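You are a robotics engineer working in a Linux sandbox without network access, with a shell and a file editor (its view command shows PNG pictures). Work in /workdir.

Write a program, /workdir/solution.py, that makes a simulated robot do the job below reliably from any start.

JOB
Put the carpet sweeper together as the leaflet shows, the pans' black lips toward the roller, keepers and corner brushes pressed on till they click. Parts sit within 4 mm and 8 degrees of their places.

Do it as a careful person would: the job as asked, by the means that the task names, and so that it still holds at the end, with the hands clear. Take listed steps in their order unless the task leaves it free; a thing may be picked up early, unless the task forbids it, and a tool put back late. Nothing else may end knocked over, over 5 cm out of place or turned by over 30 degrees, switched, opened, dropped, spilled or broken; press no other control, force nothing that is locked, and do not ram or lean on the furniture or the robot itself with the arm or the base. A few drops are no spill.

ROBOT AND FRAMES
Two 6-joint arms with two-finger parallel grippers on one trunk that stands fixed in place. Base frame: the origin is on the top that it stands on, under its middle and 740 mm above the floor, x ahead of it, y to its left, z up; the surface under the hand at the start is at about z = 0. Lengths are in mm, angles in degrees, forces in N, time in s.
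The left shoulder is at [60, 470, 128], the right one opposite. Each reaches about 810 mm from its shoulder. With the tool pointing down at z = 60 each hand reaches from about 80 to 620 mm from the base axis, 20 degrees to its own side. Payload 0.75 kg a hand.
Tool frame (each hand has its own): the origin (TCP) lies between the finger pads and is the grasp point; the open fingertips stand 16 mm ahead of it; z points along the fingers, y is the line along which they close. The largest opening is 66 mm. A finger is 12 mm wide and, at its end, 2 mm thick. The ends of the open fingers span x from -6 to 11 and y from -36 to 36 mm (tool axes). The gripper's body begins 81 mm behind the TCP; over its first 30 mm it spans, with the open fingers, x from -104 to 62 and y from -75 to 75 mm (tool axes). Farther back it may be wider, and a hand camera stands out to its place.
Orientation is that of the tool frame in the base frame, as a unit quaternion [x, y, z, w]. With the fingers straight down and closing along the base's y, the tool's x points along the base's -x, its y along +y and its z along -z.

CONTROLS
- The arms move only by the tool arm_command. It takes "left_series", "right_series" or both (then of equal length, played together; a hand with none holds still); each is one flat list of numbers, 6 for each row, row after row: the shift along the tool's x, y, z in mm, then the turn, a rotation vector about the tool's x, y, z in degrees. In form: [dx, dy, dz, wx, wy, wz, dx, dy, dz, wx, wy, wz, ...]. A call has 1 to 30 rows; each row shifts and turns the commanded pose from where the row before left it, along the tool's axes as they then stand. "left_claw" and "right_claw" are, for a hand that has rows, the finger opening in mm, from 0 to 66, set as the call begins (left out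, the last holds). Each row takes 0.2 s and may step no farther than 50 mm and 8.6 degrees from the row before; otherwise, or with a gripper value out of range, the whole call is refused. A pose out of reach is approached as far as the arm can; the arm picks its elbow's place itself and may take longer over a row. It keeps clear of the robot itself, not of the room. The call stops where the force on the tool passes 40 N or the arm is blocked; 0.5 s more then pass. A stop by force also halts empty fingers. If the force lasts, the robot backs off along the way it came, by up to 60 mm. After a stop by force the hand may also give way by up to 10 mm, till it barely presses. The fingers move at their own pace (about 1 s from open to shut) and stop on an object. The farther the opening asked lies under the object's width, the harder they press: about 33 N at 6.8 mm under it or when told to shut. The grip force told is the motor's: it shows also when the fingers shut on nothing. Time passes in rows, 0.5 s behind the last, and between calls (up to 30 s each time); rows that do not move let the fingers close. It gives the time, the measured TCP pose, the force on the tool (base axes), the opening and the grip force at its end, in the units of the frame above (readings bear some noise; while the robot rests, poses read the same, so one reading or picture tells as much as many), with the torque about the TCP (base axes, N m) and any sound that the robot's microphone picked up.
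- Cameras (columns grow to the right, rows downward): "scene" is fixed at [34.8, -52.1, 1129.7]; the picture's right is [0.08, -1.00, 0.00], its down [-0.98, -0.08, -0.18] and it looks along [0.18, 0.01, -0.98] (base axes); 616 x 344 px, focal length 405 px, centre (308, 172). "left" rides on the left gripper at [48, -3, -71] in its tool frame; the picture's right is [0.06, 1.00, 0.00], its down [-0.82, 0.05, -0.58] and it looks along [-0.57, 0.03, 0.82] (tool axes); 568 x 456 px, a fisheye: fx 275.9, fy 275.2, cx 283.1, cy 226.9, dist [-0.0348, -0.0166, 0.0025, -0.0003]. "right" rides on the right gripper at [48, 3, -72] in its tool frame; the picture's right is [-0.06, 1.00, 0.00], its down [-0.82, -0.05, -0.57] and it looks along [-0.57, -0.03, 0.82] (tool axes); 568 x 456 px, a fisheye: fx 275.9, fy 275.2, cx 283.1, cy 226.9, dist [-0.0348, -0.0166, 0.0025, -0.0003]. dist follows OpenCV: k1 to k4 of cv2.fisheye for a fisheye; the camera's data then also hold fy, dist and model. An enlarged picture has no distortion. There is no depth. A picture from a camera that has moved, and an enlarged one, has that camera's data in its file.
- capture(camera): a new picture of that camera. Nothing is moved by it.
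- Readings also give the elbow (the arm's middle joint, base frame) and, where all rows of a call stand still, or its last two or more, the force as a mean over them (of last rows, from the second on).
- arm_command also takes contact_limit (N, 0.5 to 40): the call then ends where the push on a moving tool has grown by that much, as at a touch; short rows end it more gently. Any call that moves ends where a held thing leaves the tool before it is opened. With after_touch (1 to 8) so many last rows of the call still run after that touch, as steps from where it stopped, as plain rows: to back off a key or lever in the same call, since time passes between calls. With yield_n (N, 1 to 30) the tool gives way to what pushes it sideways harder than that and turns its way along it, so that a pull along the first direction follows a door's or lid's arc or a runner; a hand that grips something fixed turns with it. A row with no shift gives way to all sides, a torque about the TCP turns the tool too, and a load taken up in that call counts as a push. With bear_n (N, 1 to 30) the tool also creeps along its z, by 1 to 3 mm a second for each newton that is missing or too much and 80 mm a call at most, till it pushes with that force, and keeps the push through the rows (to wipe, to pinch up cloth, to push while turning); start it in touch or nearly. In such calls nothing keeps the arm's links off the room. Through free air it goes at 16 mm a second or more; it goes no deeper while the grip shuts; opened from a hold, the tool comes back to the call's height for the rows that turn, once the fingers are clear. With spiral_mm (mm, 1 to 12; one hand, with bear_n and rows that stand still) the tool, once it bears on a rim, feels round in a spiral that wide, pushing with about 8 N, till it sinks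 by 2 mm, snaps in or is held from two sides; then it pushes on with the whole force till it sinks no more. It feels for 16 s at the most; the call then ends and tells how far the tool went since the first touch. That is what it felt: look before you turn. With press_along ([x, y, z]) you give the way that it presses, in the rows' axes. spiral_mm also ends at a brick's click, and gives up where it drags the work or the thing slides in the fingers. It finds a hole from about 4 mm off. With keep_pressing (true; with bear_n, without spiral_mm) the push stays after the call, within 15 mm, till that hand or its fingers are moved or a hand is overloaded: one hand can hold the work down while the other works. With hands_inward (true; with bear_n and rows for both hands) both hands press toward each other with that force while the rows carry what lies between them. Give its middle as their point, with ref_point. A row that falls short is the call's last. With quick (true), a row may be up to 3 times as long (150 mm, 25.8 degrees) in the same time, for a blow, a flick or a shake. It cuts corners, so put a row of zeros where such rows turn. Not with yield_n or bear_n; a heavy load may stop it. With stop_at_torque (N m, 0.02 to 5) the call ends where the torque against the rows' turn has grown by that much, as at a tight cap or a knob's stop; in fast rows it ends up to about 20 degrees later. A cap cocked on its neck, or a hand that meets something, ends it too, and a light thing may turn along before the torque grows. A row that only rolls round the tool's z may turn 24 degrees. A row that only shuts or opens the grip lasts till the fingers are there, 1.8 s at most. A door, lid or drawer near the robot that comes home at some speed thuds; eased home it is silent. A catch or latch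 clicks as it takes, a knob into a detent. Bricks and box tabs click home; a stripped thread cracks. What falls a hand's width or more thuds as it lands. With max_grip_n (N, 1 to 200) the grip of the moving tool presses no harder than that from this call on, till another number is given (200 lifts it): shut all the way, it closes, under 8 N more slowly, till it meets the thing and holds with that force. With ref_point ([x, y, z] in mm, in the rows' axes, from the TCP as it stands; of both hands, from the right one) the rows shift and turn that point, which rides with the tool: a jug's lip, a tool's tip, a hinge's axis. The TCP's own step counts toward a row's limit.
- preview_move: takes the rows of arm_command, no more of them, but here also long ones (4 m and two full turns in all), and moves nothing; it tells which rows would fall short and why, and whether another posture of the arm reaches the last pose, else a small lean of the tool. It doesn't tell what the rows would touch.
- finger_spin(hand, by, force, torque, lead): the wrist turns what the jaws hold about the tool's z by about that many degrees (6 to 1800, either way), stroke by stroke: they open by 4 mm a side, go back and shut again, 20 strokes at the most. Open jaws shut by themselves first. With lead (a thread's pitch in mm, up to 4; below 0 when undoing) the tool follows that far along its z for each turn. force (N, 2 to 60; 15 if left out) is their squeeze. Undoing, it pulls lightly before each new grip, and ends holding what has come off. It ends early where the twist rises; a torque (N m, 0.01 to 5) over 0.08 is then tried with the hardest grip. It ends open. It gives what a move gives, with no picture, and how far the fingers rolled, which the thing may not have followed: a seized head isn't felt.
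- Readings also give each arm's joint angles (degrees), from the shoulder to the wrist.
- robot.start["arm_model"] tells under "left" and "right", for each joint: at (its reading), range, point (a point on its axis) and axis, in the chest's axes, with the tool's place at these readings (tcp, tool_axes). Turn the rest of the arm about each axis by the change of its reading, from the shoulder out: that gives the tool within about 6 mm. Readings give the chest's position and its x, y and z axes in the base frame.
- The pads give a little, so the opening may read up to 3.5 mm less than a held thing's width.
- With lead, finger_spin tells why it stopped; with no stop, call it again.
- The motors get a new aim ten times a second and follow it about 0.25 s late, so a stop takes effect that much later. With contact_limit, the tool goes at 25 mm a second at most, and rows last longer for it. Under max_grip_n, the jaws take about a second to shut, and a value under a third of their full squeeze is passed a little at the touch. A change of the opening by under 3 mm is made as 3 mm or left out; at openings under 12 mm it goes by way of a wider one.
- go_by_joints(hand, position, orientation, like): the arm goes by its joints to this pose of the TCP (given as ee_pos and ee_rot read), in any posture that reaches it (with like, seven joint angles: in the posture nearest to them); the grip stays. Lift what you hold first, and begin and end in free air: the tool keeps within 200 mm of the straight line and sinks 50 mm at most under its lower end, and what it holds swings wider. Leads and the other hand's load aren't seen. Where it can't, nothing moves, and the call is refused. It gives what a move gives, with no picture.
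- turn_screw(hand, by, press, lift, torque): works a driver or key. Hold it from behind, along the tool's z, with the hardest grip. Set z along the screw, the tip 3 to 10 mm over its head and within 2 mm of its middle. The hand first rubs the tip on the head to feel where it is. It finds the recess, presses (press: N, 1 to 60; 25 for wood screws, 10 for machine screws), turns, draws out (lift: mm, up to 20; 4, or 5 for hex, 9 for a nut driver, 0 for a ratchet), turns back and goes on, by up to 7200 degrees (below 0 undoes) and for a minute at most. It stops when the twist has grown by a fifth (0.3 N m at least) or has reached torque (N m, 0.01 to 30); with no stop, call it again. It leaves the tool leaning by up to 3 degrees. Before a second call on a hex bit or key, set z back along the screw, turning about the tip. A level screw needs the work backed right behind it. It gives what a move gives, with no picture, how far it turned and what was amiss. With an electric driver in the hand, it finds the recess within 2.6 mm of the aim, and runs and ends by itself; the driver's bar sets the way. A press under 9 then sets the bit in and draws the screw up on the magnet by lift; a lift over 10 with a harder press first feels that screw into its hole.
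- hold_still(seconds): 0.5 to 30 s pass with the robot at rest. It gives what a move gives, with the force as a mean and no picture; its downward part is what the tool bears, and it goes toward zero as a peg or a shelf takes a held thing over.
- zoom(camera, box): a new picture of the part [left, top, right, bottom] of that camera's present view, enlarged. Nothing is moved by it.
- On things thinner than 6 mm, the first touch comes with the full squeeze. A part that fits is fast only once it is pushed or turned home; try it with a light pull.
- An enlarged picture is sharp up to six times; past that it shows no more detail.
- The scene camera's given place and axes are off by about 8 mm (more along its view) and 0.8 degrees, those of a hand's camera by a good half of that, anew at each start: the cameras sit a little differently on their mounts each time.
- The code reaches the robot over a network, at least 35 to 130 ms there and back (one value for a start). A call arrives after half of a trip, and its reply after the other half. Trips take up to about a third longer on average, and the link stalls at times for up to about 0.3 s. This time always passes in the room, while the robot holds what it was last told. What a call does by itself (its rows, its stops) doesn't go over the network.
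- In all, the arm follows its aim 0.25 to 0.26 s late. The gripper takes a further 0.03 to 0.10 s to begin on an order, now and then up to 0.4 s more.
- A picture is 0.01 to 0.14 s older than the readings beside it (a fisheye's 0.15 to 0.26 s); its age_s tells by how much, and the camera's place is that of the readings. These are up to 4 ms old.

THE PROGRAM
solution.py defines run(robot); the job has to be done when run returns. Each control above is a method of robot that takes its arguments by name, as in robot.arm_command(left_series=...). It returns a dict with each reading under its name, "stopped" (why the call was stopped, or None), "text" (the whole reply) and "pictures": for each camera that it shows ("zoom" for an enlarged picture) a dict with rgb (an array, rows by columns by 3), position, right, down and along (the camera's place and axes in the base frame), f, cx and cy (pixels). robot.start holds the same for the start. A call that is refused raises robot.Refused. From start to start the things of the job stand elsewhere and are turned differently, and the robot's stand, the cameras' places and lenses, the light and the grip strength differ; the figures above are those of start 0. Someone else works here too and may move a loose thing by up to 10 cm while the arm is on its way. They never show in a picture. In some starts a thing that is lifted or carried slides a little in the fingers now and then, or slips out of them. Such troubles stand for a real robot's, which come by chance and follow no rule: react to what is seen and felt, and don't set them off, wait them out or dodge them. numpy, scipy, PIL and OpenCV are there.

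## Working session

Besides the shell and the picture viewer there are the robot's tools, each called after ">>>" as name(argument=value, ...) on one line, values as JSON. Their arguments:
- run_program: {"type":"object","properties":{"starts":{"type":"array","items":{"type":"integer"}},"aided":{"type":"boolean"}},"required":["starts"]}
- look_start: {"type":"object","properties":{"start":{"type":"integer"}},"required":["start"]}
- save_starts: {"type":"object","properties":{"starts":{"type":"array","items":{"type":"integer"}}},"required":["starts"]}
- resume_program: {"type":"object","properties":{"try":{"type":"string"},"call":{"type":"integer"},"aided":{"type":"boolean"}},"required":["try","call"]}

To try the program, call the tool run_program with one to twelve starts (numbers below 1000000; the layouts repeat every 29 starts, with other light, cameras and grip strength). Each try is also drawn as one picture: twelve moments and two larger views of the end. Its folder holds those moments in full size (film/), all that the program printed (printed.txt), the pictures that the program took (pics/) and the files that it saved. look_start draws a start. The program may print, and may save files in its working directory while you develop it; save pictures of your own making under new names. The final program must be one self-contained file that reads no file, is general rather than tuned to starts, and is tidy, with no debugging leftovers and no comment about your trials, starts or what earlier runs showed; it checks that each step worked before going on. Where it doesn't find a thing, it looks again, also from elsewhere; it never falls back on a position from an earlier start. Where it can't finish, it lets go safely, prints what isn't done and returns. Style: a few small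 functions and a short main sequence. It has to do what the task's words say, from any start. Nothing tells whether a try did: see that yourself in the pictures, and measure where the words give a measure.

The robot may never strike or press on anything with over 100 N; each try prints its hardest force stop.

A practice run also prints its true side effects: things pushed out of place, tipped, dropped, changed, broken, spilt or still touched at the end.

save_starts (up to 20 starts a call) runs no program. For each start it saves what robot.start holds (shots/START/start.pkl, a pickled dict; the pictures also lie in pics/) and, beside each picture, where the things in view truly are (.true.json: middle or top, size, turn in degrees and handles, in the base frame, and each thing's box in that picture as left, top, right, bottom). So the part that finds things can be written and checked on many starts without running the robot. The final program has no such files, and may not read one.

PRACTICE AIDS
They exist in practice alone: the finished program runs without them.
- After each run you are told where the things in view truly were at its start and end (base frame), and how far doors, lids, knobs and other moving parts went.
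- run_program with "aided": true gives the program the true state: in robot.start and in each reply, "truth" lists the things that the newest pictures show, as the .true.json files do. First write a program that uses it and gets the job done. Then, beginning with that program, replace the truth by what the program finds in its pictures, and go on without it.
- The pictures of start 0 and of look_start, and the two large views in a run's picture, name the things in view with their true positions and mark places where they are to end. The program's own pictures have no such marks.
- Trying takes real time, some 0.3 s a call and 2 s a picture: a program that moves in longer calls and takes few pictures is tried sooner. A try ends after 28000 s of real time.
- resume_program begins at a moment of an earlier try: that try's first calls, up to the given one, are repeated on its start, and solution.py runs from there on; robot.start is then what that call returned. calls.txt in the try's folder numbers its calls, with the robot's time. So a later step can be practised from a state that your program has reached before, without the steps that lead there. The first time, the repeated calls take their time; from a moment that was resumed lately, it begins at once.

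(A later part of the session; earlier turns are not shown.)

```bash
cd /workdir/dev && cat p5*.py p6*.py p7*.py
```

```text
# ---------------------------------------------------------------- moving an arm

class Setback(Exception):
    """A step did not come off; the reason is the message."""


class Lost(Setback):
    """A setback after which a part has to be looked for."""


class GiveUp(Exception):
    """The job cannot be finished; the reason is the message."""


def offset(tool, goal, point):
    """How far a point of the hand has to go to a goal, and its turn about the vertical as the way of a part's end."""
    return np.r_[apply(goal, point) - apply(tool, point), 1.6 * unstep(goal @ inv(tool))[5]]


class Arm:
    """One arm, spoken to in true poses: it makes up for the joints' offsets and friction."""

    def __init__(self, robot, side):
        self.robot, self.side, self.reading = robot, side, robot.start
        self.offsets, self.mount = np.zeros(6), np.zeros(6)
        first = View(robot.start["pictures"][side])
        self.camera, self.cast, self.wood_share = inv(self.read_pose()) @ first.pose, first.cast, first.wood_share
        self.command = self.read_pose()
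        self.learnt, self.heard, self.asked, self.load = np.zeros((3, 6)), [], OPEN, None

    def read_pose(self):
        rotation = Rotation.from_quat(self.reading[self.side + "_ee_rot"]).as_matrix()
        return frame(self.reading[self.side + "_ee_pos"], rotation)

    def joints(self):
        return joints_for(self.side, self.read_pose()) + self.offsets

    def tool(self):
        return forward(self.side, self.joints())

    def opening(self):
        return self.reading[self.side + "_opening"]

    def holds(self):
        return self.asked == 0 and self.opening() > 1.5

    def eye(self, read_joints):
        return forward(self.side, read_joints + self.offsets) @ step(self.mount) @ self.camera

    def look(self):
        view = View(self.robot.capture(camera=self.side)["pictures"][self.side])
        if view.wood_share > self.wood_share:
            self.cast, self.wood_share = view.cast, view.wood_share
        view.balance(self.cast)
        view.read_joints = joints_for(self.side, view.pose @ inv(self.camera))
        view.opening = self.opening()
        return self.place_view(view)

    def place_view(self, view):
        view.pose, view.tool = self.eye(view.read_joints), forward(self.side, view.read_joints + self.offsets)
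        view.hidden = [(FINGER, view.tool @ side @ shift(y=view.opening / 2), 1.0) for side in (np.eye(4), MIRROR)]
        return view

    def aim(self, q, way):
        """The command that brings the joints to q, each going its way (1, -1, or 0 to stay stuck)."""
        out = norm(forward(self.side, q)[:2, 3] - shoulder(self.side)[:2])
        sag = np.array([0, -0.0024 * out, -0.5, 0, 0, 0])
        friction = np.array([0.22, 0.1 + 0.0013 * out, 0.6, 0.22, 0.25, 0.3])
        learnt = np.where(way == 0, self.learnt[1:].mean(0), self.learnt[way, range(6)])
        return forward(self.side, q - self.offsets + sag + friction * way + learnt)

    def tie(self):
        """Makes the command known, after a start or a stop."""
        self.command = self.read_pose()
        self.reading = self.robot.go_by_joints(hand=self.side, position=self.command[:3, 3].tolist(),
                                               orientation=self.reading[self.side + "_ee_rot"])

    def send(self, poses, opening=None, **options):
        rows = []
        for pose in poses:
            change = unstep(inv(self.command) @ pose)
            pieces = int(max(norm(change[:3]) / 48, norm(change[3:]) / 8.3)) + 1
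            for left in range(pieces, 0, -1):
                rows.append(unstep(inv(self.command) @ pose) / left)
                self.command = self.command @ step(rows[-1])
        if opening is not None:
            options[self.side + "_claw"] = self.asked = float(opening)
        for i in range(0, len(rows), 30):
            series = {self.side + "_series": np.ravel(rows[i:i + 30]).tolist()}
            self.reading = self.robot.arm_command(**series, **options)
            self.heard.append(self.reading.get("heard") or "")
            if DEBUG and self.heard[-1]: print('  HEARD', self.heard[-1])
            if reason := self.reading["stopped"] or "out of reach" in self.reading["text"] and "out of reach":
                self.tie()
                raise Setback(reason)

    def follow(self, path, learn=True, rest=False, **options):
        """Moves through a list of joint angles."""
        ways = np.diff([self.joints(), *path], axis=0)
        ways = (np.sign(ways) * (np.abs(ways) > 0.02)).astype(int)
        poses = [self.aim(q, way) for q, way in zip(path, ways)]
        self.send(poses + poses[-1:] * (1 + rest) + [self.aim(path[-1], 0 * ways[-1])] * rest, **options)
        if learn:
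            self.learnt[ways[-1], range(6)] += 0.25 * np.clip(path[-1] - self.joints(), -0.5, 0.5)

    def route(self, start, goal, pace=35.0):
        """Joint angles from pose to pose: straight if they are near, else swinging round the shoulder."""
        a, b = joints_for(self.side, start), joints_for(self.side, goal)
        length = norm(goal[:3, 3] - start[:3, 3])
        count = int(max(length / pace, np.abs(b - a).max() / 7)) + 1
        path = []
        for f in np.arange(1, count + 1) / count:
            pose = forward(self.side, a + f * (b - a))
            first = 0 if length < 150 else 2
            pose[first:3, 3] = (start + f * (goal - start))[first:3, 3]
            path.append(joints_for(self.side, pose))
        return path

    def move(self, *goals, pace=35.0, **options):
        poses = [self.tool(), *goals]
        self.follow([q for a, b in zip(poses, poses[1:]) for q in self.route(a, b, pace)], **options)

    def effects(self, point):
        """How a point of the hand shifts, and the hand turns about the vertical, per degree of each joint."""
        q, tool = self.joints(), self.tool()
        return np.array([offset(tool, forward(self.side, q + 0.1 * joint), point) / 0.1 for joint in np.eye(6)])

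    def nudge(self, error, point, joints):
        """The change of these joints that takes up an error; without the shoulder, the height is left as it is."""
        rows = [0, 1, 2, 3] if 1 in joints else [0, 1, 3]
        effect, change = self.effects(point)[joints][:, rows], np.zeros(6)
        change[joints] = np.linalg.solve(effect @ effect.T + 0.05 * np.eye(len(joints)), effect @ error[rows])
        change[joints] *= np.abs(change[joints]) * norm(effect) > 0.3
        return change

    def settle(self, goal, point, tolerance=0.5):
        """Brings a point of the hand to where the goal has it, in small steps of the wrist, which sticks least."""
        for _ in range(8):
            error = offset(self.tool(), goal, point)
            level = abs(error[2]) < 2 * tolerance
            if level and max(norm(error[:2]), abs(error[3])) < tolerance:
                return
            if norm(error) > 4.5:
                self.move(goal, rest=True)
            else:
                self.follow([self.joints() + self.nudge(error, point, [1, 3, 4, 5][int(level):])], rest=True)

    def lower(self, drop, point):
        """Goes straight down, or till the hand or its load meets something.

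        The shoulder alone leads at first, as joints that break loose one after the other would swerve."""
        q, first = self.joints(), self.nudge(np.array([0, 0, -min(drop, 8), 0]), point, [1, 3, 4, 5])
        rest = self.route(forward(self.side, q + first), shift(z=-drop) @ self.tool(), 4) if drop > 8 else []
        try:
            self.follow([q + first * f for f in (0.3, 0.65, 1)] + rest, learn=False, contact_limit=10)
        except Setback as why:
            if DEBUG: print('  touch', self.reading[self.side + '_force'])

    def press(self, force):
        """Pushes straight down with the fingertips, and eases off again."""
        q, lean = self.joints(), -force * np.degrees(self.effects(FINGERTIPS)[:, 2]) / 1000 / STIFFNESS
        for shares in ((0.4, 0.8, 1, 1, 1), (0.5, 0.15)):
            self.send([self.aim(q + share * lean, np.zeros(6, int)) for share in shares])
            if DEBUG: print('  push', force, offset(forward(self.side, q), self.tool(), FINGERTIPS).round(1), self.reading[self.side + '_force'])

    def set_fingers(self, opening):
        self.send([self.command], opening)


# ---------------------------------------------------------------- calibration

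def outlines(view, mask, z, least=12):
    """For each patch of a mask, its outline as it would lie on a level."""
    contours, _ = cv2.findContours(mask.astype(np.uint8), cv2.RETR_EXTERNAL, cv2.CHAIN_APPROX_NONE)
    return [view.on_level(c[:, 0], z) for c in contours if cv2.contourArea(c) >= least]


def rectangle(points):
    """Middle, heading of the long side, length and width of the smallest rectangle round points."""
    middle, (a, b), angle = cv2.minAreaRect(points[:, :2].astype(np.float32))
    return np.array(middle), angle + 90 * (b > a), max(a, b), min(a, b)


def find_housing(view):
    """The housing's pose in a view that shows a good part of it, or None."""
    best, best_share = None, 0.4
    for points in outlines(view, view.colour("red") > 0.5, 30, 300):
        middle, angle, length, width = rectangle(points)
        if 150 < length < 420 and 100 < middle[0] < 560 and abs(middle[1]) < 350:
            for quarter in (0, 90):
                guess = shift(*middle) @ turn(z=wrap(angle + quarter, 180))
                pose, share = fit(HOUSING, guess, [25, 25, 12, 1.5, 1.5, 5], [view])
                if share > best_share:
                    best, best_share = shift(*pose[:2, 3]) @ turn(z=heading(pose[:2, 0])), share
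    return best


def fit_mount(arm, views):
    """Where the camera sits on the hand, from the open fingers' ends in its pictures."""
    end = FINGER_END + [0, OPEN / 2, 0]
    ends = Shape(1.0, dark=[end, end * [1, -1, 1]])
    ends.keep(ends.p[:, 2] > -19)
    for view in views:
        view.pose, view.hidden = arm.camera, []
    pose, share = max((fit(ends, np.eye(4), [5, 5, 5, 0.5, 0.5, 0.5], views) for _ in range(3)), key=lambda f: f[1])
    arm.mount = unstep(inv(pose))
    return pose, share


def solve_offsets(sightings, fingers, housing):
    """Sets the arms' offsets so that all sightings of the housing agree; gives its pose and their misses."""
    arms = list(fingers)

    def use(x):
        for arm, part in zip(arms, x[3:].reshape(-1, 12)):
            arm.offsets, arm.mount = part[:6], part[6:]
        return shift(*x[:2]) @ turn(z=x[2])

    def misses(x):
        back = inv(use(x))
        return np.array([unstep(back @ arm.eye(q) @ seen) * [1, 1, 1, 3, 3, 3] for arm, q, seen in sightings])

    def cost(x):
        return np.concatenate([misses(x).ravel() / 0.5] + [
            np.r_[arm.offsets / 3, arm.mount / [6, 6, 6, 0.6, 0.6, 0.6],
                  unstep(step(arm.mount) @ fingers[arm]) / [0.3, 0.2, 0.4, 0.7, 0.7, 0.4]] for arm in arms])

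    start = np.concatenate([housing[:2, 3], [heading(housing[:2, 0])]] + [np.r_[a.offsets, a.mount] for a in arms])
    x = least_squares(cost, start, loss="soft_l1", f_scale=2, x_scale="jac", max_nfev=25).x
    return use(x), norm(misses(x))


SIGHTS = [(15, 0, 0, 200), (30, 15, -45, 140), (5, -15, -95, 130), (0, 0, -40, 110), (5, 15, 20, 140),
          (30, 0, 80, 130), (20, -20, 30, 190)]  # lean, sway, spin and depth of the looks at the housing


def sight_housing(arm, housing):
    """Looks at the housing from several sides; gives the sightings and where the fingers show."""
    sightings, views, sign = [], [], SIDE[arm.side]
    for lean, sway, spin, depth in SIGHTS:
        arm.move(facing(arm.side, apply(housing, [0, 0, 30]), depth, lean, sign * sway, sign * spin))
        views.append(arm.look())
        pose, share = fit(HOUSING, housing, [20, 20, 12, 3, 3, 4], views[-1:])
        if share > 0.5:
            sightings.append((arm, views[-1].read_joints, inv(views[-1].pose) @ pose))
            housing = shift(*pose[:2, 3]) @ turn(z=heading(pose[:2, 0]))
    return sightings, fit_mount(arm, views[::2])[0]


# ---------------------------------------------------------------- finding the parts

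CELL, CORNER, EXTENT = 2.0, np.array([-120.0, -740.0]), np.array([820.0, 1400.0])  # the mapped part of the table
GRID = np.stack(np.meshgrid(*(np.arange(a, a + b, CELL) for a, b in zip(CORNER, EXTENT)), 0, indexing="ij"), -1)[:, :, 0]
LOOK_ALIKE = {"dark": "bristles", "olive": "yellow"}


@dataclasses.dataclass(eq=False)
class Part:
    kind: Kind
    pose: np.ndarray
    seat: int = None  # which of its kind's seats it lies in
    clicked: bool = False


def from_above(views, colour, level):
    """How much of a colour the views show at each cell of the table; the view from most nearly above counts most."""
    points, total, weights = (GRID + np.multiply.outer(level, UP)).reshape(-1, 3), 0, 1e-5
    for view in views:
        clear = 1 - silhouette(view, view.hidden)
        clear[int(0.66 * len(clear)):] = 0
        pixels = view.pixels(points)
        weight = (unit(view.pose[:3, 3] - points)[:, 2] ** 24 * view.shows(pixels)).reshape(GRID.shape[:2])
        pixels = pixels.reshape(*weight.shape, 2)
        weight *= sample(cv2.erode(clear, np.ones((11, 11))), pixels)
        total, weights = total + weight * sample(view.colour(colour), pixels), weights + weight
    return (total / weights).astype(np.float32)


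def painted(size, outlines):
    """A mask with the convex hull of each set of points (column, row) filled in."""
    mask = np.zeros(size, np.uint8)
    for points in outlines:
        cv2.fillConvexPoly(mask, cv2.convexHull((8 * points).clip(-3e4, 3e4).astype(np.int32)), 1, shift=3)
    return mask


def silhouette(view, things):
    return painted(view.size[::-1], [view.pixels(apply(at, points)) for shape, at, _ in things for points in shape.solids])


def footprint(kind, pose, half=56):
    """The patch of colour which a part in this pose makes from above, cell by cell."""
    cells = np.moveaxis(np.mgrid[-half:half + 1, -half:half + 1, -1:0], 0, -1).reshape(-1, 3) * CELL
    mask = kind.shape.shows(kind.colour, apply(inv(pose), cells), apply(inv(pose), 1000 * UP))
    return mask.reshape(2 * half + 1, -1).astype(np.float32), cells[mask, :2].mean(0)


def patches(kind, colours):
    """Where a map of its colour looks like a kind of part, clearest first: for each place the poses to try."""
    best, trials = -1, []
    for rest in kind.rests:
        mask, middle = footprint(kind, rest)
        poses = [turn(z=yaw) @ shift(*-middle) @ rest for yaw in range(0, 180, 5 if kind.long else 20)]
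        masks = [footprint(kind, pose)[0] for pose in poses]
        rings = [cv2.dilate(mask, np.ones((9, 9))) - mask for mask in masks]
        answers = np.array([cv2.filter2D(colours, -1, a / a.sum() - b / b.sum()) for a, b in zip(masks, rings)])
        best = np.maximum(best, answers.max(0))
        flips = (0, 180) if kind is PAN or rest is not kind.rests[0] else (0,)
        trials += [(answers.argmax(0), turn(z=flip) @ poses) for flip in flips]
    peaks = map(tuple, np.argwhere((best == ndimage.maximum_filter(best, 21)) & (best > 0.15)))
    for cell in sorted(peaks, key=lambda cell: -best[cell]):
        yield [shift(*GRID[cell]) @ poses[which[cell]] for which, poses in trials]


def best_views(views, point, count=2):
    """The views that show a point from nearest."""
    def shown(view):
        clear = not any(s.hides(apply(inv(at), [point]), apply(inv(at), view.pose[:3, 3]), 5)[0]
                        for s, at, _ in view.hidden)
        return clear and view.shows(view.pixels([point]), 15)[0]
    return sorted(filter(shown, views), key=lambda view: norm(view.pose[:3, 3] - point))[:count]


def likeness(kind, pose, views, housing):
    """How well the pixels of a part's colour go along with those that it should cover in the views (up to 1)."""
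    seen, drawn = [0, 1, 0, 1], [0, 0, 1, 1]
    for view in views:
        near = cv2.dilate(silhouette(view, [(kind.shape, pose, 0)]), np.ones((9, 9))) > silhouette(view, view.hidden)
        pixels, eye = np.argwhere(near)[::near.sum() // 2000 + 1], view.pose[:3, 3]
        far = eye + 1000 * view.rays(pixels[:, ::-1])
        covered = HOUSING.crossings(apply(inv(housing), far), apply(inv(housing), eye)).max(1)
        seen += list(view.colour(kind.colour)[tuple(pixels.T)])
        drawn += list(kind.shape.shows(kind.colour, apply(inv(pose), far), apply(inv(pose), eye), covered))
    return np.corrcoef(seen, drawn)[0, 1]


def recognise(bench, kind, poses, views):
    """How well a part of this kind explains a patch, and the pose in which it does so best."""
    views, best = best_views(views, poses[0][:3, 3]), (0.0, poses[0])
    on_housing = bench.over_housing(poses[0][:3, 3])
    heights, moves, turns = ((6, 26, 46), (7, 7, 8), (7, 7, 6)) if on_housing else ((4,), (5, 5, 0.8), (1, 1, 4))
    for guess in (shift(z=height) @ pose for pose in poses for height in heights):
        pose, share = fit(kind.shape, guess, kind.spread(guess, moves, turns), views, bench.things() if on_housing else ())
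        score = share * likeness(kind, pose, views, bench.housing)
        if score > best[0]:
            best = score, pose
    return best


def spot(bench, kind, views):
    """Adds the missing parts of a kind that the views show to the bench."""
    known = [apply(part.pose, points) for part in bench.parts for points in part.kind.shape.solids
             if part.kind.colour in (kind.colour, LOOK_ALIKE.get(kind.colour))]
    taken = painted(GRID.shape[:2], [(points[:, :2] - CORNER)[:, ::-1] / CELL for points in known])
    colours = from_above(views, kind.colour, kind.level + 25 * bench.over_housing(GRID))
    colours *= 1 - cv2.dilate(taken, np.ones((7, 7)))
    places = (poses for poses in patches(kind, colours) if bench.may_lie_at(poses[0][:3, 3]))
    for poses in itertools.islice(places, 16):
        if all(norm(poses[0][:2, 3] - part.pose[:2, 3]) > 20 for part in bench.of(kind)):
            score, pose = recognise(bench, kind, poses, views)
            if DEBUG: print(' spot', kind.name, round(float(score), 2), pose[:3, 3].round().tolist())
            if score > 0.3 and all(norm(pose[:2, 3] - part.pose[:2, 3]) > 20 for part in bench.of(kind)):
                bench.parts.append(Part(kind, pose))
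            if len(bench.of(kind)) == len(kind.seats):
                return
DEBUG=0
```

```bash
cd /workdir/dev && cat p8*.py p9*.py
```

```text
# ---------------------------------------------------------------- choosing grips and ways

class Relief:
    """How high things stand over each square millimetre of the table, and within three margins round it."""

    MARGINS = ((1, 100.0), (3, 1.0), (8, 0.4))  # each with the cost of coming that near

    def __init__(self, solids, back):
        heights, self.back = np.zeros(EXTENT.astype(int), np.float32), back
        slices = [(z, points[points[:, 2] > z - 1]) for points in solids for z in np.unique(points[:, 2].round())]
        for z, points in sorted(slices, key=lambda piece: piece[0]):
            outline = cv2.convexHull((8 * (points[:, :2] - CORNER))[:, ::-1].astype(np.int32))
            cv2.fillConvexPoly(heights, outline, z, shift=3)
        discs = (cv2.getStructuringElement(cv2.MORPH_ELLIPSE, (2 * m - 1,) * 2) for m, _ in self.MARGINS)
        self.heights = [cv2.dilate(heights, disc) + min(m, 2) - 1 for disc, (m, _) in zip(discs, self.MARGINS)]

    def crowding(self, points):
        """The cost of having clouds of points where they are; far out it counts on the leaflet and a wall."""
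        x, y, z = np.moveaxis(points, -1, 0)
        cell = tuple(np.moveaxis((points[..., :2] - CORNER).round().clip(0, EXTENT - 1).astype(int), -1, 0))
        near = sum(cost * (z < heights[cell]).any(-1) for heights, (_, cost) in zip(self.heights, self.MARGINS))
        return near + np.maximum(np.maximum(x - 0.6 * z - self.back, np.abs(y) - 560), 0).max(-1) / 25


def efforts(kind, pose, relief, gap):
    """For each arm and grip, what it costs to hold the part at this pose, and with which of the part's turns."""
    tools = pose @ kind.turns[:, None] @ np.array([grip.tool for grip in kind.grips])
    tilt = np.degrees(np.arccos(-tools[..., 2, 2].clip(-1, 1)))
    camera_height = tools[..., 2, :3] @ [48, 0, -71]
    cost = (tilt / 25) ** 2 + 100 * (tilt > 53) + (86 - camera_height) / 50 + [grip.cost for grip in kind.grips]
    cost += (tools[..., 2, 1] / 0.13) ** 2 + 100 * (np.abs(tools[..., 2, 1]) > 0.45)
    for i, j in np.argwhere(cost < 100):
        cost[i, j] += relief.crowding(apply(tools[i, j], hand_points(kind.grips[j].width + 2 * gap)))
    cost = np.array([cost + strain(side, tools) for side in SIDE])
    return cost.min(1), cost.argmin(1)


def free_spots(kind, relief, wood):
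    """Roomy poses for a part on bare table that both arms may reach, at all headings."""
    bare = wood & (relief.heights[0][::int(CELL), ::int(CELL)] < 2)
    room = CELL * cv2.distanceTransform(bare.astype(np.uint8), cv2.DIST_L2, 5)
    for rest, yaw in itertools.product(kind.rests[not kind.stands:], range(0, 360, 30)):
        places = RNG.uniform([90, -220], [280, 220], (150, 2))
        outline = apply(turn(z=yaw) @ rest, kind.shape.p[::5])[:, :2]
        free = room[tuple(((places[:, None] + outline - CORNER) / CELL).astype(int).T)].min(0)
        worth = np.minimum(free, 45) - np.abs(places[:, 1]) / 6 - 100 * (free < 12)
        yield from (shift(*places[i]) @ turn(z=yaw) @ rest for i in np.argsort(-worth)[:2] if free[i] >= 12)


def easiest(relief, side, tools, costs, opening):
    """The one of the tool poses that costs least, strain and crowding counted in."""
    crowding = [relief.crowding(apply(tool, hand_points(opening))) for tool in tools]
    return tools[np.argmin(costs + crowding + strain(side, tools))]


def slants(point, leans):
    """Poses at a point with z pointing down, at all headings and these leans, and the cost of each lean."""
    yaws, leans = np.array(list(itertools.product(range(0, 360, 15), leans))).T
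    return np.array([downward(point, yaw, lean) for yaw, lean in zip(yaws, leans)]), leans


Leg = collections.namedtuple("Leg", "side part grip goal final choice")
REGRIP = 4.0  # the cost of putting a part down on the way


def plan(bench, kind, seat, shunned):
    """The first leg of the easiest way to bring a loose part to a seat, by way of the table if need be."""
    target, parts = bench.housing @ kind.seats[seat], bench.loose(kind)
    starts = [efforts(kind, part.pose, bench.relief(part), GAP) for part in parts]
    starts = [(cost + shunned, turns) for cost, turns in starts]
    goals, ends = [target], [efforts(kind, target, bench.relief(*parts[:len(parts) == 1]), GAP / 2)]

    def links(rows):
        return np.array([[a + b for b, _ in ends] for a, _ in rows])

    if links(starts).min() > REGRIP + 1:
        relief = bench.relief()
        goals += free_spots(kind, relief, bench.wood)
        ends += [efforts(kind, spot, relief, GAP) for spot in goals[1:]]
    between = links(ends).min((2, 3)) + REGRIP
    onward = np.r_[0, between[1:, 0]]
    onward = np.minimum(onward, (between + onward).min(1))
    total = links(starts) + onward[:, None, None]
    i, j, arm, g = np.unravel_index(total.argmin(), total.shape)
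    if total.min() >= 100:
        raise Setback(f"there is no way to take hold of the {kind.name} where it lies")
    first, last = kind.turns[starts[i][1][arm, g]], kind.turns[ends[j][1][arm, g]]
    if DEBUG: print(' plan', list(SIDE)[arm], g, 'cost', round(starts[i][0][arm,g],1), round(ends[j][0][arm,g],1), round(onward[j],1), 'to', unstep(goals[j]).round())
    grip = kind.grips[g]._replace(tool=first @ kind.grips[g].tool)
    return Leg(list(SIDE)[arm], parts[i], grip, goals[j] @ last @ inv(first), j == 0, (arm, g))


# ---------------------------------------------------------------- the bench and looking about on it

GAP = 6.0  # room between an open finger and the part
TRAVEL, CARRY = 145.0, 85.0  # how high an empty hand and a load keep over the table
HOME = {side: downward([300, 470 * sign, 240]) for side, sign in SIDE.items()}
LOOKOUTS = [(480, 480), (480, 280), (480, 90), (290, 130), (70, 120), (70, 290), (280, 320), (260, 520)]


class Bench:
    """What is known of the things on the table, and the arms that work on them."""

    def __init__(self, robot):
        self.robot, self.arms = robot, {side: Arm(robot, side) for side in SIDE}
        self.housing, self.back, self.parts, self.wood = None, None, [], None

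    def of(self, kind):
        return [part for part in self.parts if part.kind is kind]

    def loose(self, kind):
        return [part for part in self.of(kind) if part.seat is None]

    def in_seat(self, kind, seat):
        return next((part for part in self.of(kind) if part.seat == seat), None)

    def unfinished(self):
        """The seats that are still to be filled or pressed home, in the leaflet's order."""
        return [(kind, seat) for kind in KINDS for seat in range(len(kind.seats))
                if not (part := self.in_seat(kind, seat)) or kind.stud and not part.clicked]

    def over_housing(self, points):
        return (np.abs(apply(inv(self.housing), points)[..., :2]) < [110, 130]).all(-1)

    @staticmethod
    def may_lie_at(point):
        return min(norm(point[:2] - shoulder(side)[:2]) for side in SIDE) > 108 and norm(point[:2]) > 50 and point[0] > -30

    def things(self, *left_out):
        return [(HOUSING, self.housing, 0.3)] + [(p.kind.shape, p.pose, 1.0) for p in self.parts if p not in left_out]

    def relief(self, *left_out):
        solids = [apply(pose, points) for shape, pose, _ in self.things(*left_out) for points in shape.solids]
        return Relief(solids + FIXTURES, self.back)

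    def use(self, side):
        """Gives an arm, with the other one out of its way."""
        for other, arm in self.arms.items():
            if other != side and norm(unstep(inv(HOME[other]) @ arm.tool())) > 30:
                self.travel(arm, HOME[other])
        return self.arms.get(side)

    def travel(self, arm, goal, load=None, **options):
        """Goes up, across and down; by way of the free middle of the arm's side if the direct way is tight."""
        def lifted(pose):
            return within_reach(arm.side, shift(z=max(height - apply(pose, points)[:, 2].min(), 0)) @ pose)

        def tightness(poses):
            path = [q for a, b in zip(poses, poses[1:]) for q in arm.route(a, b)]
            return max(relief.crowding(apply(forward(arm.side, q), points)) for q in path)

        points, height = (hand_points(OPEN), TRAVEL) if load is None else (np.vstack([hand_points(OPEN), load]), CARRY)
        relief, up, over = self.relief(*(part for part in self.parts if part is arm.load)), lifted(arm.tool()), lifted(goal)
        middle = [shift(z=30) @ lifted(frame([260, 230 * SIDE[arm.side], 0], pose[:3, :3])) for pose in (up, over)]
        way = min([[up, over], [up, middle[0], over], [up, middle[1], over], [up, *middle, over]],
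                  key=lambda poses: tightness(poses) + 0.1 * len(poses))
        arm.move(*way, goal, **options)

    def look_at(self, x, y, side):
        """A hand's view of a place on the table, from above as nearly as may be."""
        sights, leans = slants([x, y, 20], range(-30, 31, 10))
        tools = sights @ shift(z=-300) @ turn(y=10) @ shift(-48, 0, 71)
        arm = self.use(side)
        self.travel(arm, easiest(self.relief(), side, tools, (leans / 20) ** 2 + 0.2 * tools[:, 0, 0], OPEN), opening=OPEN)
        return arm.look()

    def survey(self, wobble):
        """Views of the whole table."""
        places = [(np.multiply(place, [1, SIDE[side]]), side) for side in SIDE for place in LOOKOUTS]
        views = [self.look_at(*place + RNG.uniform(-wobble, wobble, 2), side) for place, side in places]
        self.wood = from_above(views, "wood", 0) > 0.5
        return views

    def follow_housing(self, view, rough=True):
        """Corrects the housing's pose by a hand's view; tells whether it shows there."""
        for spread in [[2, 2, 2, 0.4, 0.4, 0.7], [5, 5, 3, 0.7, 0.7, 2], [14, 14, 4, 0.7, 0.7, 4]][rough:]:
            pose, share = fit(HOUSING, self.housing, spread, [view], self.things()[1:], spread[0] > 2)
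            if DEBUG: print('  housing', round(share,2), unstep(inv(self.housing)@pose).round(1))
            if share > 0.5:
                self.move_housing(pose)
                return True
        return False

    def move_housing(self, pose):
        for part in self.parts:
            if part.seat is not None:
                part.pose = pose @ inv(self.housing) @ part.pose
        self.housing = pose

    def housing_in_scene(self):
        """Where the scene camera shows the housing; the hands draw back if they hide it."""
        for back in (0, 80):
            for arm in self.arms.values():
                arm.move(within_reach(arm.side, shift(z=max(200 - arm.tool()[2, 3], 0)) @ arm.tool()),
                         shift(-back / 2, SIDE[arm.side] * back / 2) @ HOME[arm.side])
            pose = find_housing(View(self.robot.capture(camera="scene")["pictures"]["scene"]))
            if pose is not None:
                return pose
        raise GiveUp("the housing was not found")


def calibrate(bench):
    """Finds the housing and learns from it how far the arms' readings are off."""
    for arm in bench.arms.values():
        arm.tie()
    for _ in range(3):
        housing, sightings, fingers = bench.housing_in_scene(), [], {}
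        for arm in bench.arms.values():
            seen, fingers[arm] = sight_housing(arm, housing)
            sightings += seen
            arm.move(HOME[arm.side])
        moved = norm(unstep(inv(housing) @ bench.housing_in_scene()))
        if DEBUG: print('moved', moved, len(sightings))
        if moved < 4 and len(sightings) > 1.5 * len(SIGHTS):
            bench.housing, misses = solve_offsets(sightings, fingers, housing)
            bench.back = bench.housing[0, 3] + 150
            if DEBUG: print('cal', misses.round(1))
            if np.median(misses) < 2.5:
                return
    raise GiveUp("the hands' cameras do not agree on the housing")


def sight(bench, part, views, moves, turns, rough=True):
    """Corrects a part's pose by some views; tells whether it shows there."""
    guess, kind = part.pose, part.kind
    pose, share = fit(kind.shape, guess, kind.spread(guess, moves, turns), views, bench.things(part), rough)
    shown = share > 0.5 and likeness(kind, pose, views[-1:], bench.housing) > 0.15
    if DEBUG: print('  part', round(share,2), round(likeness(kind, pose, views[-1:], bench.housing),2), unstep(inv(guess)@pose).round(1))
    if shown:
        part.pose = pose
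    return shown


def seat_of(bench, part, sideways=4.0, height=3.5, angle=6.0):
    """The seat in which the part lies, or None."""
    for seat, pose in enumerate(part.kind.seats):
        errors = [unstep(inv(bench.housing @ pose) @ part.pose @ spin) for spin in part.kind.turns]
        error = min(errors, key=lambda e: norm(e[3:]))
        if DEBUG and norm(error[:2]) < 20: print('  left', part.kind.name, seat, error.round(1))
        if norm(error[:2]) < sideways and abs(error[2]) < height and norm(error[3:] * part.kind.free) < angle:
            return seat
    return None


def housing_views(bench, arm):
    """Views of the housing from either side, each placed by the housing as it shows there."""
    for _ in range(2):
        views = []
        for sway in (-20, 20):
            bench.travel(arm, facing(arm.side, apply(bench.housing, [0, 0, 40]), 150, 10, sway), opening=OPEN)
            if bench.follow_housing(view := arm.look()):
                views.append(view.moved(inv(bench.housing)))
        if len(views) == 2:
            return [view.moved(bench.housing) for view in views]
        bench.move_housing(bench.housing_in_scene())
    raise Setback("the housing does not show where it was")


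def inspect(bench, arm, parts):
    """Measures how these parts lie in the housing; those that do not show there are forgotten."""
    views = housing_views(bench, arm)
    for part in parts:
        if sight(bench, part, views, (2, 2, 3), (2, 2, 2), False) or sight(bench, part, views, (5, 5, 6), (7, 7, 5)):
            part.seat = seat_of(bench, part)
            part.clicked &= part.seat is not None
        elif part.seat is None or likeness(part.kind, part.pose, views, bench.housing) < 0.2:
            bench.parts.remove(part)


def look_around(bench, wobble=0):
    """Finds the loose parts afresh."""
    views = bench.survey(wobble)
    bench.parts = [part for part in bench.parts if part.seat is not None]
    if not any(bench.follow_housing(view) for view in best_views(views, bench.housing[:3, 3])):
        bench.move_housing(bench.housing_in_scene())
    for kind in KINDS:
        if len(bench.of(kind)) < len(kind.seats):
            spot(bench, kind, views)
    strays = [part for part in bench.parts if part.seat is None and bench.over_housing(part.pose[:3, 3])]
    if strays:
        inspect(bench, bench.use("right"), strays)


# ---------------------------------------------------------------- the work

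def pick(bench, arm, leg):
    """Takes the part and lifts it; gives its pose in the hand."""
    part, grip, name = leg.part, leg.grip, leg.part.kind.name
    bench.travel(arm, within_reach(arm.side, part.pose @ grip.tool @ shift(15, 0, -100)), opening=OPEN)
    far = arm.look()
    if not sight(bench, part, [far], (5, 5, 2), (0.7, 0.7, 3)):
        raise Lost(f"the {name} is not where it was")
    arm.move(part.pose @ grip.tool @ shift(z=-50), opening=grip.width + 2 * GAP)
    if not sight(bench, part, [arm.look()], (2, 2, 2.5), (0.5, 0.5, 1), rough=False):
        raise Lost(f"the {name} has been moved")
    arm.move(part.pose @ grip.tool, pace=10, rest=True)
    if not sight(bench, part, [arm.look()], (1.5, 1.5, 1.5), (0.4, 0.4, 0.7), rough=False):
        raise Lost(f"the {name} is not between the fingers")
    arm.settle(part.pose @ grip.tool, FINGERTIPS, 0.7)
    held = at_tips(turn(x=grip.roll)) @ inv(arm.tool()) @ part.pose
    arm.set_fingers(0)
    if DEBUG: print('  grip', arm.opening(), arm.reading[arm.side+'_grasp_force'], unstep(inv(held@grip.tool)).round(1))
    if not 0.9 * grip.width - 3 < arm.opening() < grip.width + 2.5:
        raise Lost(f"the fingers missed the {name}")
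    arm.load = part
    arm.move(shift(z=45) @ arm.tool(), pace=10)
    return shift(y=-apply(held @ grip.tool, FINGERTIPS)[1]) @ held


def check_hold(bench, arm, held):
    """Looks at the held part; gives its pose in the hand, and the view."""
    part, view = arm.load, arm.look()
    guess = part.pose = view.tool @ held
    if not arm.holds():
        raise Lost(f"the {part.kind.name} slipped out of the fingers")
    for moves, turns, rough, least in (((1, 0.3, 1), (0.7, 1, 0.4), False, 0.65), ((5, 0.3, 5), (2, 10, 2), True, 0.45)):
        pose, share = fit(part.kind.shape, guess, part.kind.spread(held, moves, turns), [view], bench.things(part), rough)
        if DEBUG: print('  held', round(share,2), unstep(inv(guess)@pose).round(1), arm.opening())
        if share > least:
            part.pose = pose
            break
    return inv(view.tool) @ part.pose, view


def let_go(arm):
    """Opens a little, so that the fingers do not wedge, and draws back to where the camera shows the part."""
    arm.load = None
    arm.set_fingers(np.clip(arm.opening() + GAP + 1, 12, OPEN))
    arm.move(within_reach(arm.side, arm.tool() @ shift(z=-30), 595), pace=10)
    arm.move(within_reach(arm.side, arm.tool() @ shift(10, 0, -55)), opening=OPEN)


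def carry(bench, arm, held, pose):
    bench.travel(arm, within_reach(arm.side, pose @ inv(held)), apply(held, arm.load.kind.shape.p[::10]))


def put_down(bench, arm, held, goal):
    """Sets the held part down, to be taken anew."""
    part = arm.load
    carry(bench, arm, held, shift(z=30) @ goal)
    held, _ = check_hold(bench, arm, held)
    arm.move(shift(z=5) @ goal @ inv(held), pace=8, rest=True)
    arm.lower((arm.tool() @ held)[2, 3] - goal[2, 3] + 3, held[:3, 3])
    part.pose = arm.tool() @ held
    if DEBUG: print('  down', unstep(inv(goal)@part.pose).round(1), arm.reading[arm.side+'_force'])
    let_go(arm)
    if not sight(bench, part, [arm.look()], (3, 3, 1), (1, 1, 2)):
        raise Lost(f"the {part.kind.name} did not stay where it was put")


FEELERS = [(0, 0), (0, 0), (1, 0), (-1, 0), (0, 1), (0, -1), (1.8, 0), (-1.8, 0)]  # the aim's offsets, try by try


def insert(bench, arm, held, seat):
    """Lowers the held part into its seat; where it stays on the rim, lifts it and aims anew."""
    part, kind = arm.load, arm.load.kind

    def above(height, feeler=(0, 0)):
        return bench.housing @ shift(*feeler, height) @ seat

    def aligned(rough):
        nonlocal held
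        held, view = check_hold(bench, arm, held)
        return bench.follow_housing(view, rough)

    near = False
    for feeler in FEELERS:
        if not near:
            carry(bench, arm, held, above(60))
            near = aligned(True)
        if near:
            arm.move(above(kind.depth + 4) @ inv(held), pace=10, rest=True)
            near = aligned(False)
        if not near:
            bench.move_housing(bench.housing_in_scene())
            continue
        arm.settle(above(kind.depth + 3, feeler) @ inv(held), held[:3, 3])
        if DEBUG: print('  hover', unstep(inv(above(0))@arm.tool()@held).round(1))
        arm.lower((arm.tool() @ held - above(-2))[2, 3], held[:3, 3])
        if DEBUG: print('  down', unstep(inv(above(0))@arm.tool()@held).round(1), arm.reading[arm.side+'_force'])
        aligned(False)
        if DEBUG: print('  seat', unstep(inv(above(0))@part.pose).round(1))
        if (part.pose - above(0))[2, 3] < min(kind.depth - 5, 6):
            return let_go(arm)
    raise Setback(f"the {kind.name} does not go into its place")


def check_seat(bench, arm, part):
    """Sees whether the part lies in a seat; in doubt, looks from two sides."""
    view = arm.look()
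    if bench.follow_housing(view) and sight(bench, part, [view], (2, 2, 3), (2, 2, 2)):
        part.seat = seat_of(bench, part, 3, 2.5, 4)
    if part.seat is None:
        inspect(bench, arm, [part])
    if part not in bench.parts:
        raise Lost(f"the {part.kind.name} is not in its place")
    if part.seat is None:
        raise Setback(f"the {part.kind.name} does not lie well in its place")


def press_home(bench, arm, part):
    """Presses on the part with the shut fingers, harder each time, till it clicks."""
    tools, leans = slants(apply(part.pose, part.kind.stud), range(-30, 31, 5))
    tools = np.array([tool @ shift(*-FINGERTIPS) @ shift(x=lean / 6) for tool, lean in zip(tools, leans)])
    roll = np.abs(joints_for(arm.side, tools)[:, 5] - arm.joints()[5])
    touch = easiest(bench.relief(part), arm.side, tools, (leans / 20) ** 2 + roll / 200, 0)
    above = within_reach(arm.side, shift(z=45) @ touch)
    for force in (18, 24, 30):
        arm.move(above, shift(z=7) @ touch, pace=15, opening=0, rest=True)
        arm.settle(shift(z=5) @ touch, FINGERTIPS, 0.8)
        arm.lower(7.9, FINGERTIPS)
        if DEBUG: print('  tips', offset(touch, arm.tool(), FINGERTIPS).round(1), arm.reading[arm.side+'_force'], touch[:3,2].round(2))
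        arm.press(force)
        arm.move(above, pace=15)
        if "snap" in " ".join(arm.heard):
            part.clicked = True
            return
    part.seat = None
    inspect(bench, arm, [part])
    part.seat = None
    raise Setback(f"the {part.kind.name} does not click")


def bring(bench, leg):
    """Carries out one leg of a part's way to its seat; a part that cannot get on is put back where it was."""
    part, arm, seat = leg.part, bench.use(leg.side), inv(bench.housing) @ leg.goal
    held = pick(bench, arm, leg)
    origin = part.pose
    arm.heard.clear()
    try:
        if not leg.final:
            return put_down(bench, arm, held, leg.goal)
        insert(bench, arm, held, seat)
    except Setback as why:
        if DEBUG: print('  setback', why)
        if not arm.holds():
            raise Lost(str(why))
        put_down(bench, arm, held, origin)
        raise
    check_seat(bench, arm, part)
    if part.kind.stud:
        press_home(bench, arm, part)


def draw_back(bench):
    """Takes the hands away from whatever they were doing."""
    for arm in bench.arms.values():
        with contextlib.suppress(Setback):
            if arm.asked < OPEN:
                let_go(arm)


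def fill_seat(bench, kind, seat):
    """Fits a part into a seat; after a setback it tries another grip, and looks about if the part is lost."""
    shunned, searches = np.zeros((len(SIDE), len(kind.grips))), 0
    for _ in range(12):
        if (kind, seat) not in bench.unfinished():
            return
        if DEBUG: print(kind.name, seat, bench.robot.n); checkpoint(bench)
        leg = None
        try:
            if part := bench.in_seat(kind, seat):
                arm = bench.use("left" if part.pose[1, 3] > 0 else "right")
                bench.travel(arm, facing(arm.side, part.pose[:3, 3], 100), opening=OPEN)
                arm.heard.clear()
                press_home(bench, arm, part)
            elif bench.loose(kind):
                leg = plan(bench, kind, seat, shunned)
                bring(bench, leg)
            elif searches < 4:
                look_around(bench, 25 * searches)
                searches += 1
            else:
                raise GiveUp(f"a {kind.name} was not found")
        except Setback as why:
            print(f"{kind.name}: {why}; trying again")
            draw_back(bench)
            if leg:
                shunned[leg.choice] += 2
            if isinstance(why, Lost) or not leg:
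                bench.parts = [part for part in bench.parts if part.kind is not kind or part.seat is not None]
    raise GiveUp(f"a {kind.name} would not go into its place")


def assemble(bench):
    """Fills the seats in the leaflet's order, and checks all before the keepers go on and at the end."""
    look_around(bench)
    for kinds in (KINDS[:-1], KINDS):
        for _ in range(3):
            for kind, seat in bench.unfinished():
                if kind in kinds:
                    fill_seat(bench, kind, seat)
            if DEBUG: print('inspect', bench.robot.n); checkpoint(bench)
            with contextlib.suppress(Setback):
                inspect(bench, bench.use("left"), [part for part in bench.parts if part.seat is not None])
            if not any(kind in kinds for kind, _ in bench.unfinished()):
                break
```

```bash
cd /workdir/dev && cat ../solution.py hooks.py aid.py; cat t43.py t40.py
```

```text
import sys; sys.path.insert(0,'/workdir/dev')
import hooks,lib,aid,traceback
from lib import *
lib.DEBUG=1; lib.checkpoint=hooks.checkpoint
def run(robot):
    robot=hooks.install(lib,robot); sys.stdout=open('out.txt','w',1)
    try:
        bench=Bench(robot); calibrate(bench); hooks.LOG['survey']=robot.n; hooks.checkpoint(bench)
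        assemble(bench); bench.use(None)
    except Exception: traceback.print_exc(file=sys.stdout)
    hooks.save(H=bench.housing,arms={h:(a.offsets,a.mount,a.camera) for h,a in bench.arms.items()}); sys.stdout=sys.__stdout__
    print('unfinished',[(k.name,s) for k,s in bench.unfinished()])
"""dev only: numbers the pictures, logs fits and truth."""
import sys,pickle,time
sys.path.insert(0,'/workdir/dev')
import numpy as np
np.set_printoptions(precision=2,suppress=True,linewidth=200)
LOG=dict(views={},fits=[],truth={},calls=[],notes=[])
class Tap:
    def __init__(s,robot): s._r=robot; s.n=0; s.start=robot.start; s.Refused=robot.Refused; s.mark(robot.start); s.last=robot.start
    def mark(s,r):
        for k,p in r.get('pictures',{}).items(): p['id']=f'{s.n:03d}_{k}'
        if r.get('truth'): LOG['truth'][s.n]=r['truth']
    def __getattr__(s,name):
        f=getattr(s._r,name)
        def call(**k):
            r=f(**k); s.n+=1; s.mark(r)
            LOG['calls'].append((s.n,name,{a:b for a,b in k.items() if 'series' not in a},{a:b for a,b in r.items() if a not in('pictures','truth')}))
            if 'time' in r: s.last=r
            return r
        return call
def install(lib,robot):
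    tap=Tap(robot); init=lib.View.__init__; fit=lib.fit; LOG['tap']=None
    def vinit(v,p,*a): init(v,p,*a); v.id=p.get('id')
    lib.View.__init__=vinit
    def name(sh):
        for k,v in vars(lib).items():
            if v is sh: return k
            if getattr(v,'shape',None) is sh: return k
                for kk,vv in v.items():
                    if vv is sh or getattr(vv,'shape',None) is sh: return kk
    def lfit(shape,guess,spread,views,*a,**k):
        T,q=fit(shape,guess,spread,views,*a,**k)
        LOG['fits'].append(dict(n=tap.n,shape=name(shape),guess=guess,spread=spread,pose=T,share=q,views=[(v.id,v.pose,getattr(v,'tool',None),getattr(v,'opening',None),v.cast) for v in views]))
        return T,q
    lib.fit=lfit
    if hasattr(lib,'Arm'):
        pv=lib.Arm.place_view
        def lpv(a,v):
            r=pv(a,v); LOG['views'][v.id]=dict(pose=v.pose,tool=v.tool,opening=v.opening,cast=v.cast,q=v.read_joints,side=a.side); return r
        lib.Arm.place_view=lpv
        sd=lib.Arm.send
        def lsd(a,*x,**k):
            sd(a,*x,**k); LOG.setdefault('cmd',[]).append((tap.n,a.side,a.command,a.read_pose(),a.reading[a.side+'_force'],a.reading[a.side+'_torque']))
        lib.Arm.send=lsd
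    return tap
def save(**k): LOG.update(k); pickle.dump(LOG,open('log.pkl','wb'))

class _P(pickle.Pickler):
    def persistent_id(s,o):
        import lib
        if isinstance(o,Tap): return 'robot'
        if isinstance(o,lib.Kind): return o.name
def checkpoint(bench):
    with open(f'ck_{bench.robot.n}.pkl','wb') as f: _P(f).dump(bench)
def restore(robot,run,n):
    import lib,glob
    class U(pickle.Unpickler):
        def persistent_load(s,k): return robot if k=='robot' else [x for x in lib.KINDS if x.name==k][0]
    robot.n=n; b=U(open(f'/workdir/runs/{run}/ck_{n}.pkl','rb')).load()
    return b
from lib import *
NAMES={'roller':ROLLER,'comb':COMB,'pan':PAN,'corner':BRUSH,'wheel':WHEEL,'keeper':KEEPER}
def kind_of(t): return next((k for n,k in NAMES.items() if n in t['name']),None)
def aided_parts(bench,truth,views):
    h=[t for t in truth if 'housing' in t['name']][0]; corr=bench.housing@inv(shift(*h['centre'][:2])@turn(z=h['yaw']+90))
    for t in truth:
        k=kind_of(t)
        if k:
            T=corr@shift(*t['centre'])@turn(z={KEEPER:t['yaw'],BRUSH:0}.get(k,t['yaw']+90))
            T,q=fit(k.shape,T,k.spread(T, (4, 4, 2), (.5, .5, 2)),best_views(views,T[:3,3])); bench.parts.append(Part(k,T))
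import pickle,sys,glob,json,numpy as np
from lib import *
from viz import picfile
np.set_printoptions(precision=2,suppress=True,linewidth=200)
for run in sys.argv[1:]:
  run='/workdir/runs/'+run.replace('_','_start'); L=pickle.load(open(run+'/log.pkl','rb')); C={c[0]:c for c in L['calls']}
  fs=sorted((f for f in glob.glob(run+'/pics/*.json') if 'true' not in f and not f.split('/')[-1].startswith('000')),key=lambda f:int(f.split('/')[-1].split('_')[0])); ns=[c[0] for c in L['calls'] if c[1]=='capture']
  for h in SIDE:
    A,y,N=[],[],[]
    for n,f in zip(ns,fs[len(fs)-len(ns):]):
        r=C[n-1][3]
        if f.endswith(h+'.json') and h+'_ee_pos' in r and n<700:
            j=json.load(open(f)); R=Rotation.from_quat(r[h+'_ee_rot']).as_matrix(); p=np.array(r[h+'_ee_pos'])
            A.append(np.c_[R,np.eye(3),np.cross(UP,p)/1000]); y.append(j['position']-p); N.append((n,p))
    A,y=np.array(A),np.array(y); w=np.ones(len(A),bool)
    for _ in range(5):
        x=np.linalg.lstsq(A[w].reshape(-1,7),y[w].ravel(),rcond=None)[0]; e=y-A@x; w=norm(e)<max(3*np.median(norm(e)),.3)
    print(run[-8:],h,x,np.percentile(norm(e),[25,50,75,90]),len(e))
    if len(sys.argv)<3:
        for (n,p),d in list(zip(N,e))[:26]: print('   ',n,p,d)
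from sv import *
CARD=Shape(8.0,white=[apply(turn(y=30),box((0,3),(-210,210),(8,308)))])
for r in RUNS[int(sys.argv[1])::2]:
    b,views,T=load(r)
    w=min([t for t in T if t['kind'] is WHEEL],key=lambda t:-t['at'][1])['at']; true=np.array([w[0]+222,w[1]+209,0])
    g=shift(b.housing[0,3]+200,b.housing[1,3]); out=[]
    for k in (4,8):
      vs=sorted(views,key=lambda v:norm(v.pose[:3,3]-g[:3,3]))[:k]
      for rep in range(2):
        t0=time.time();P,s=fit(CARD,g,[30,30,.5,.2,.2,1.5],vs,b.things()); out.append(f'{(P[:3,3]-true)[:2].round()} {s:.2f}')
    print(r,(g[:3,3]-true)[:2].round(),*out,round(time.time()-t0,1))
```

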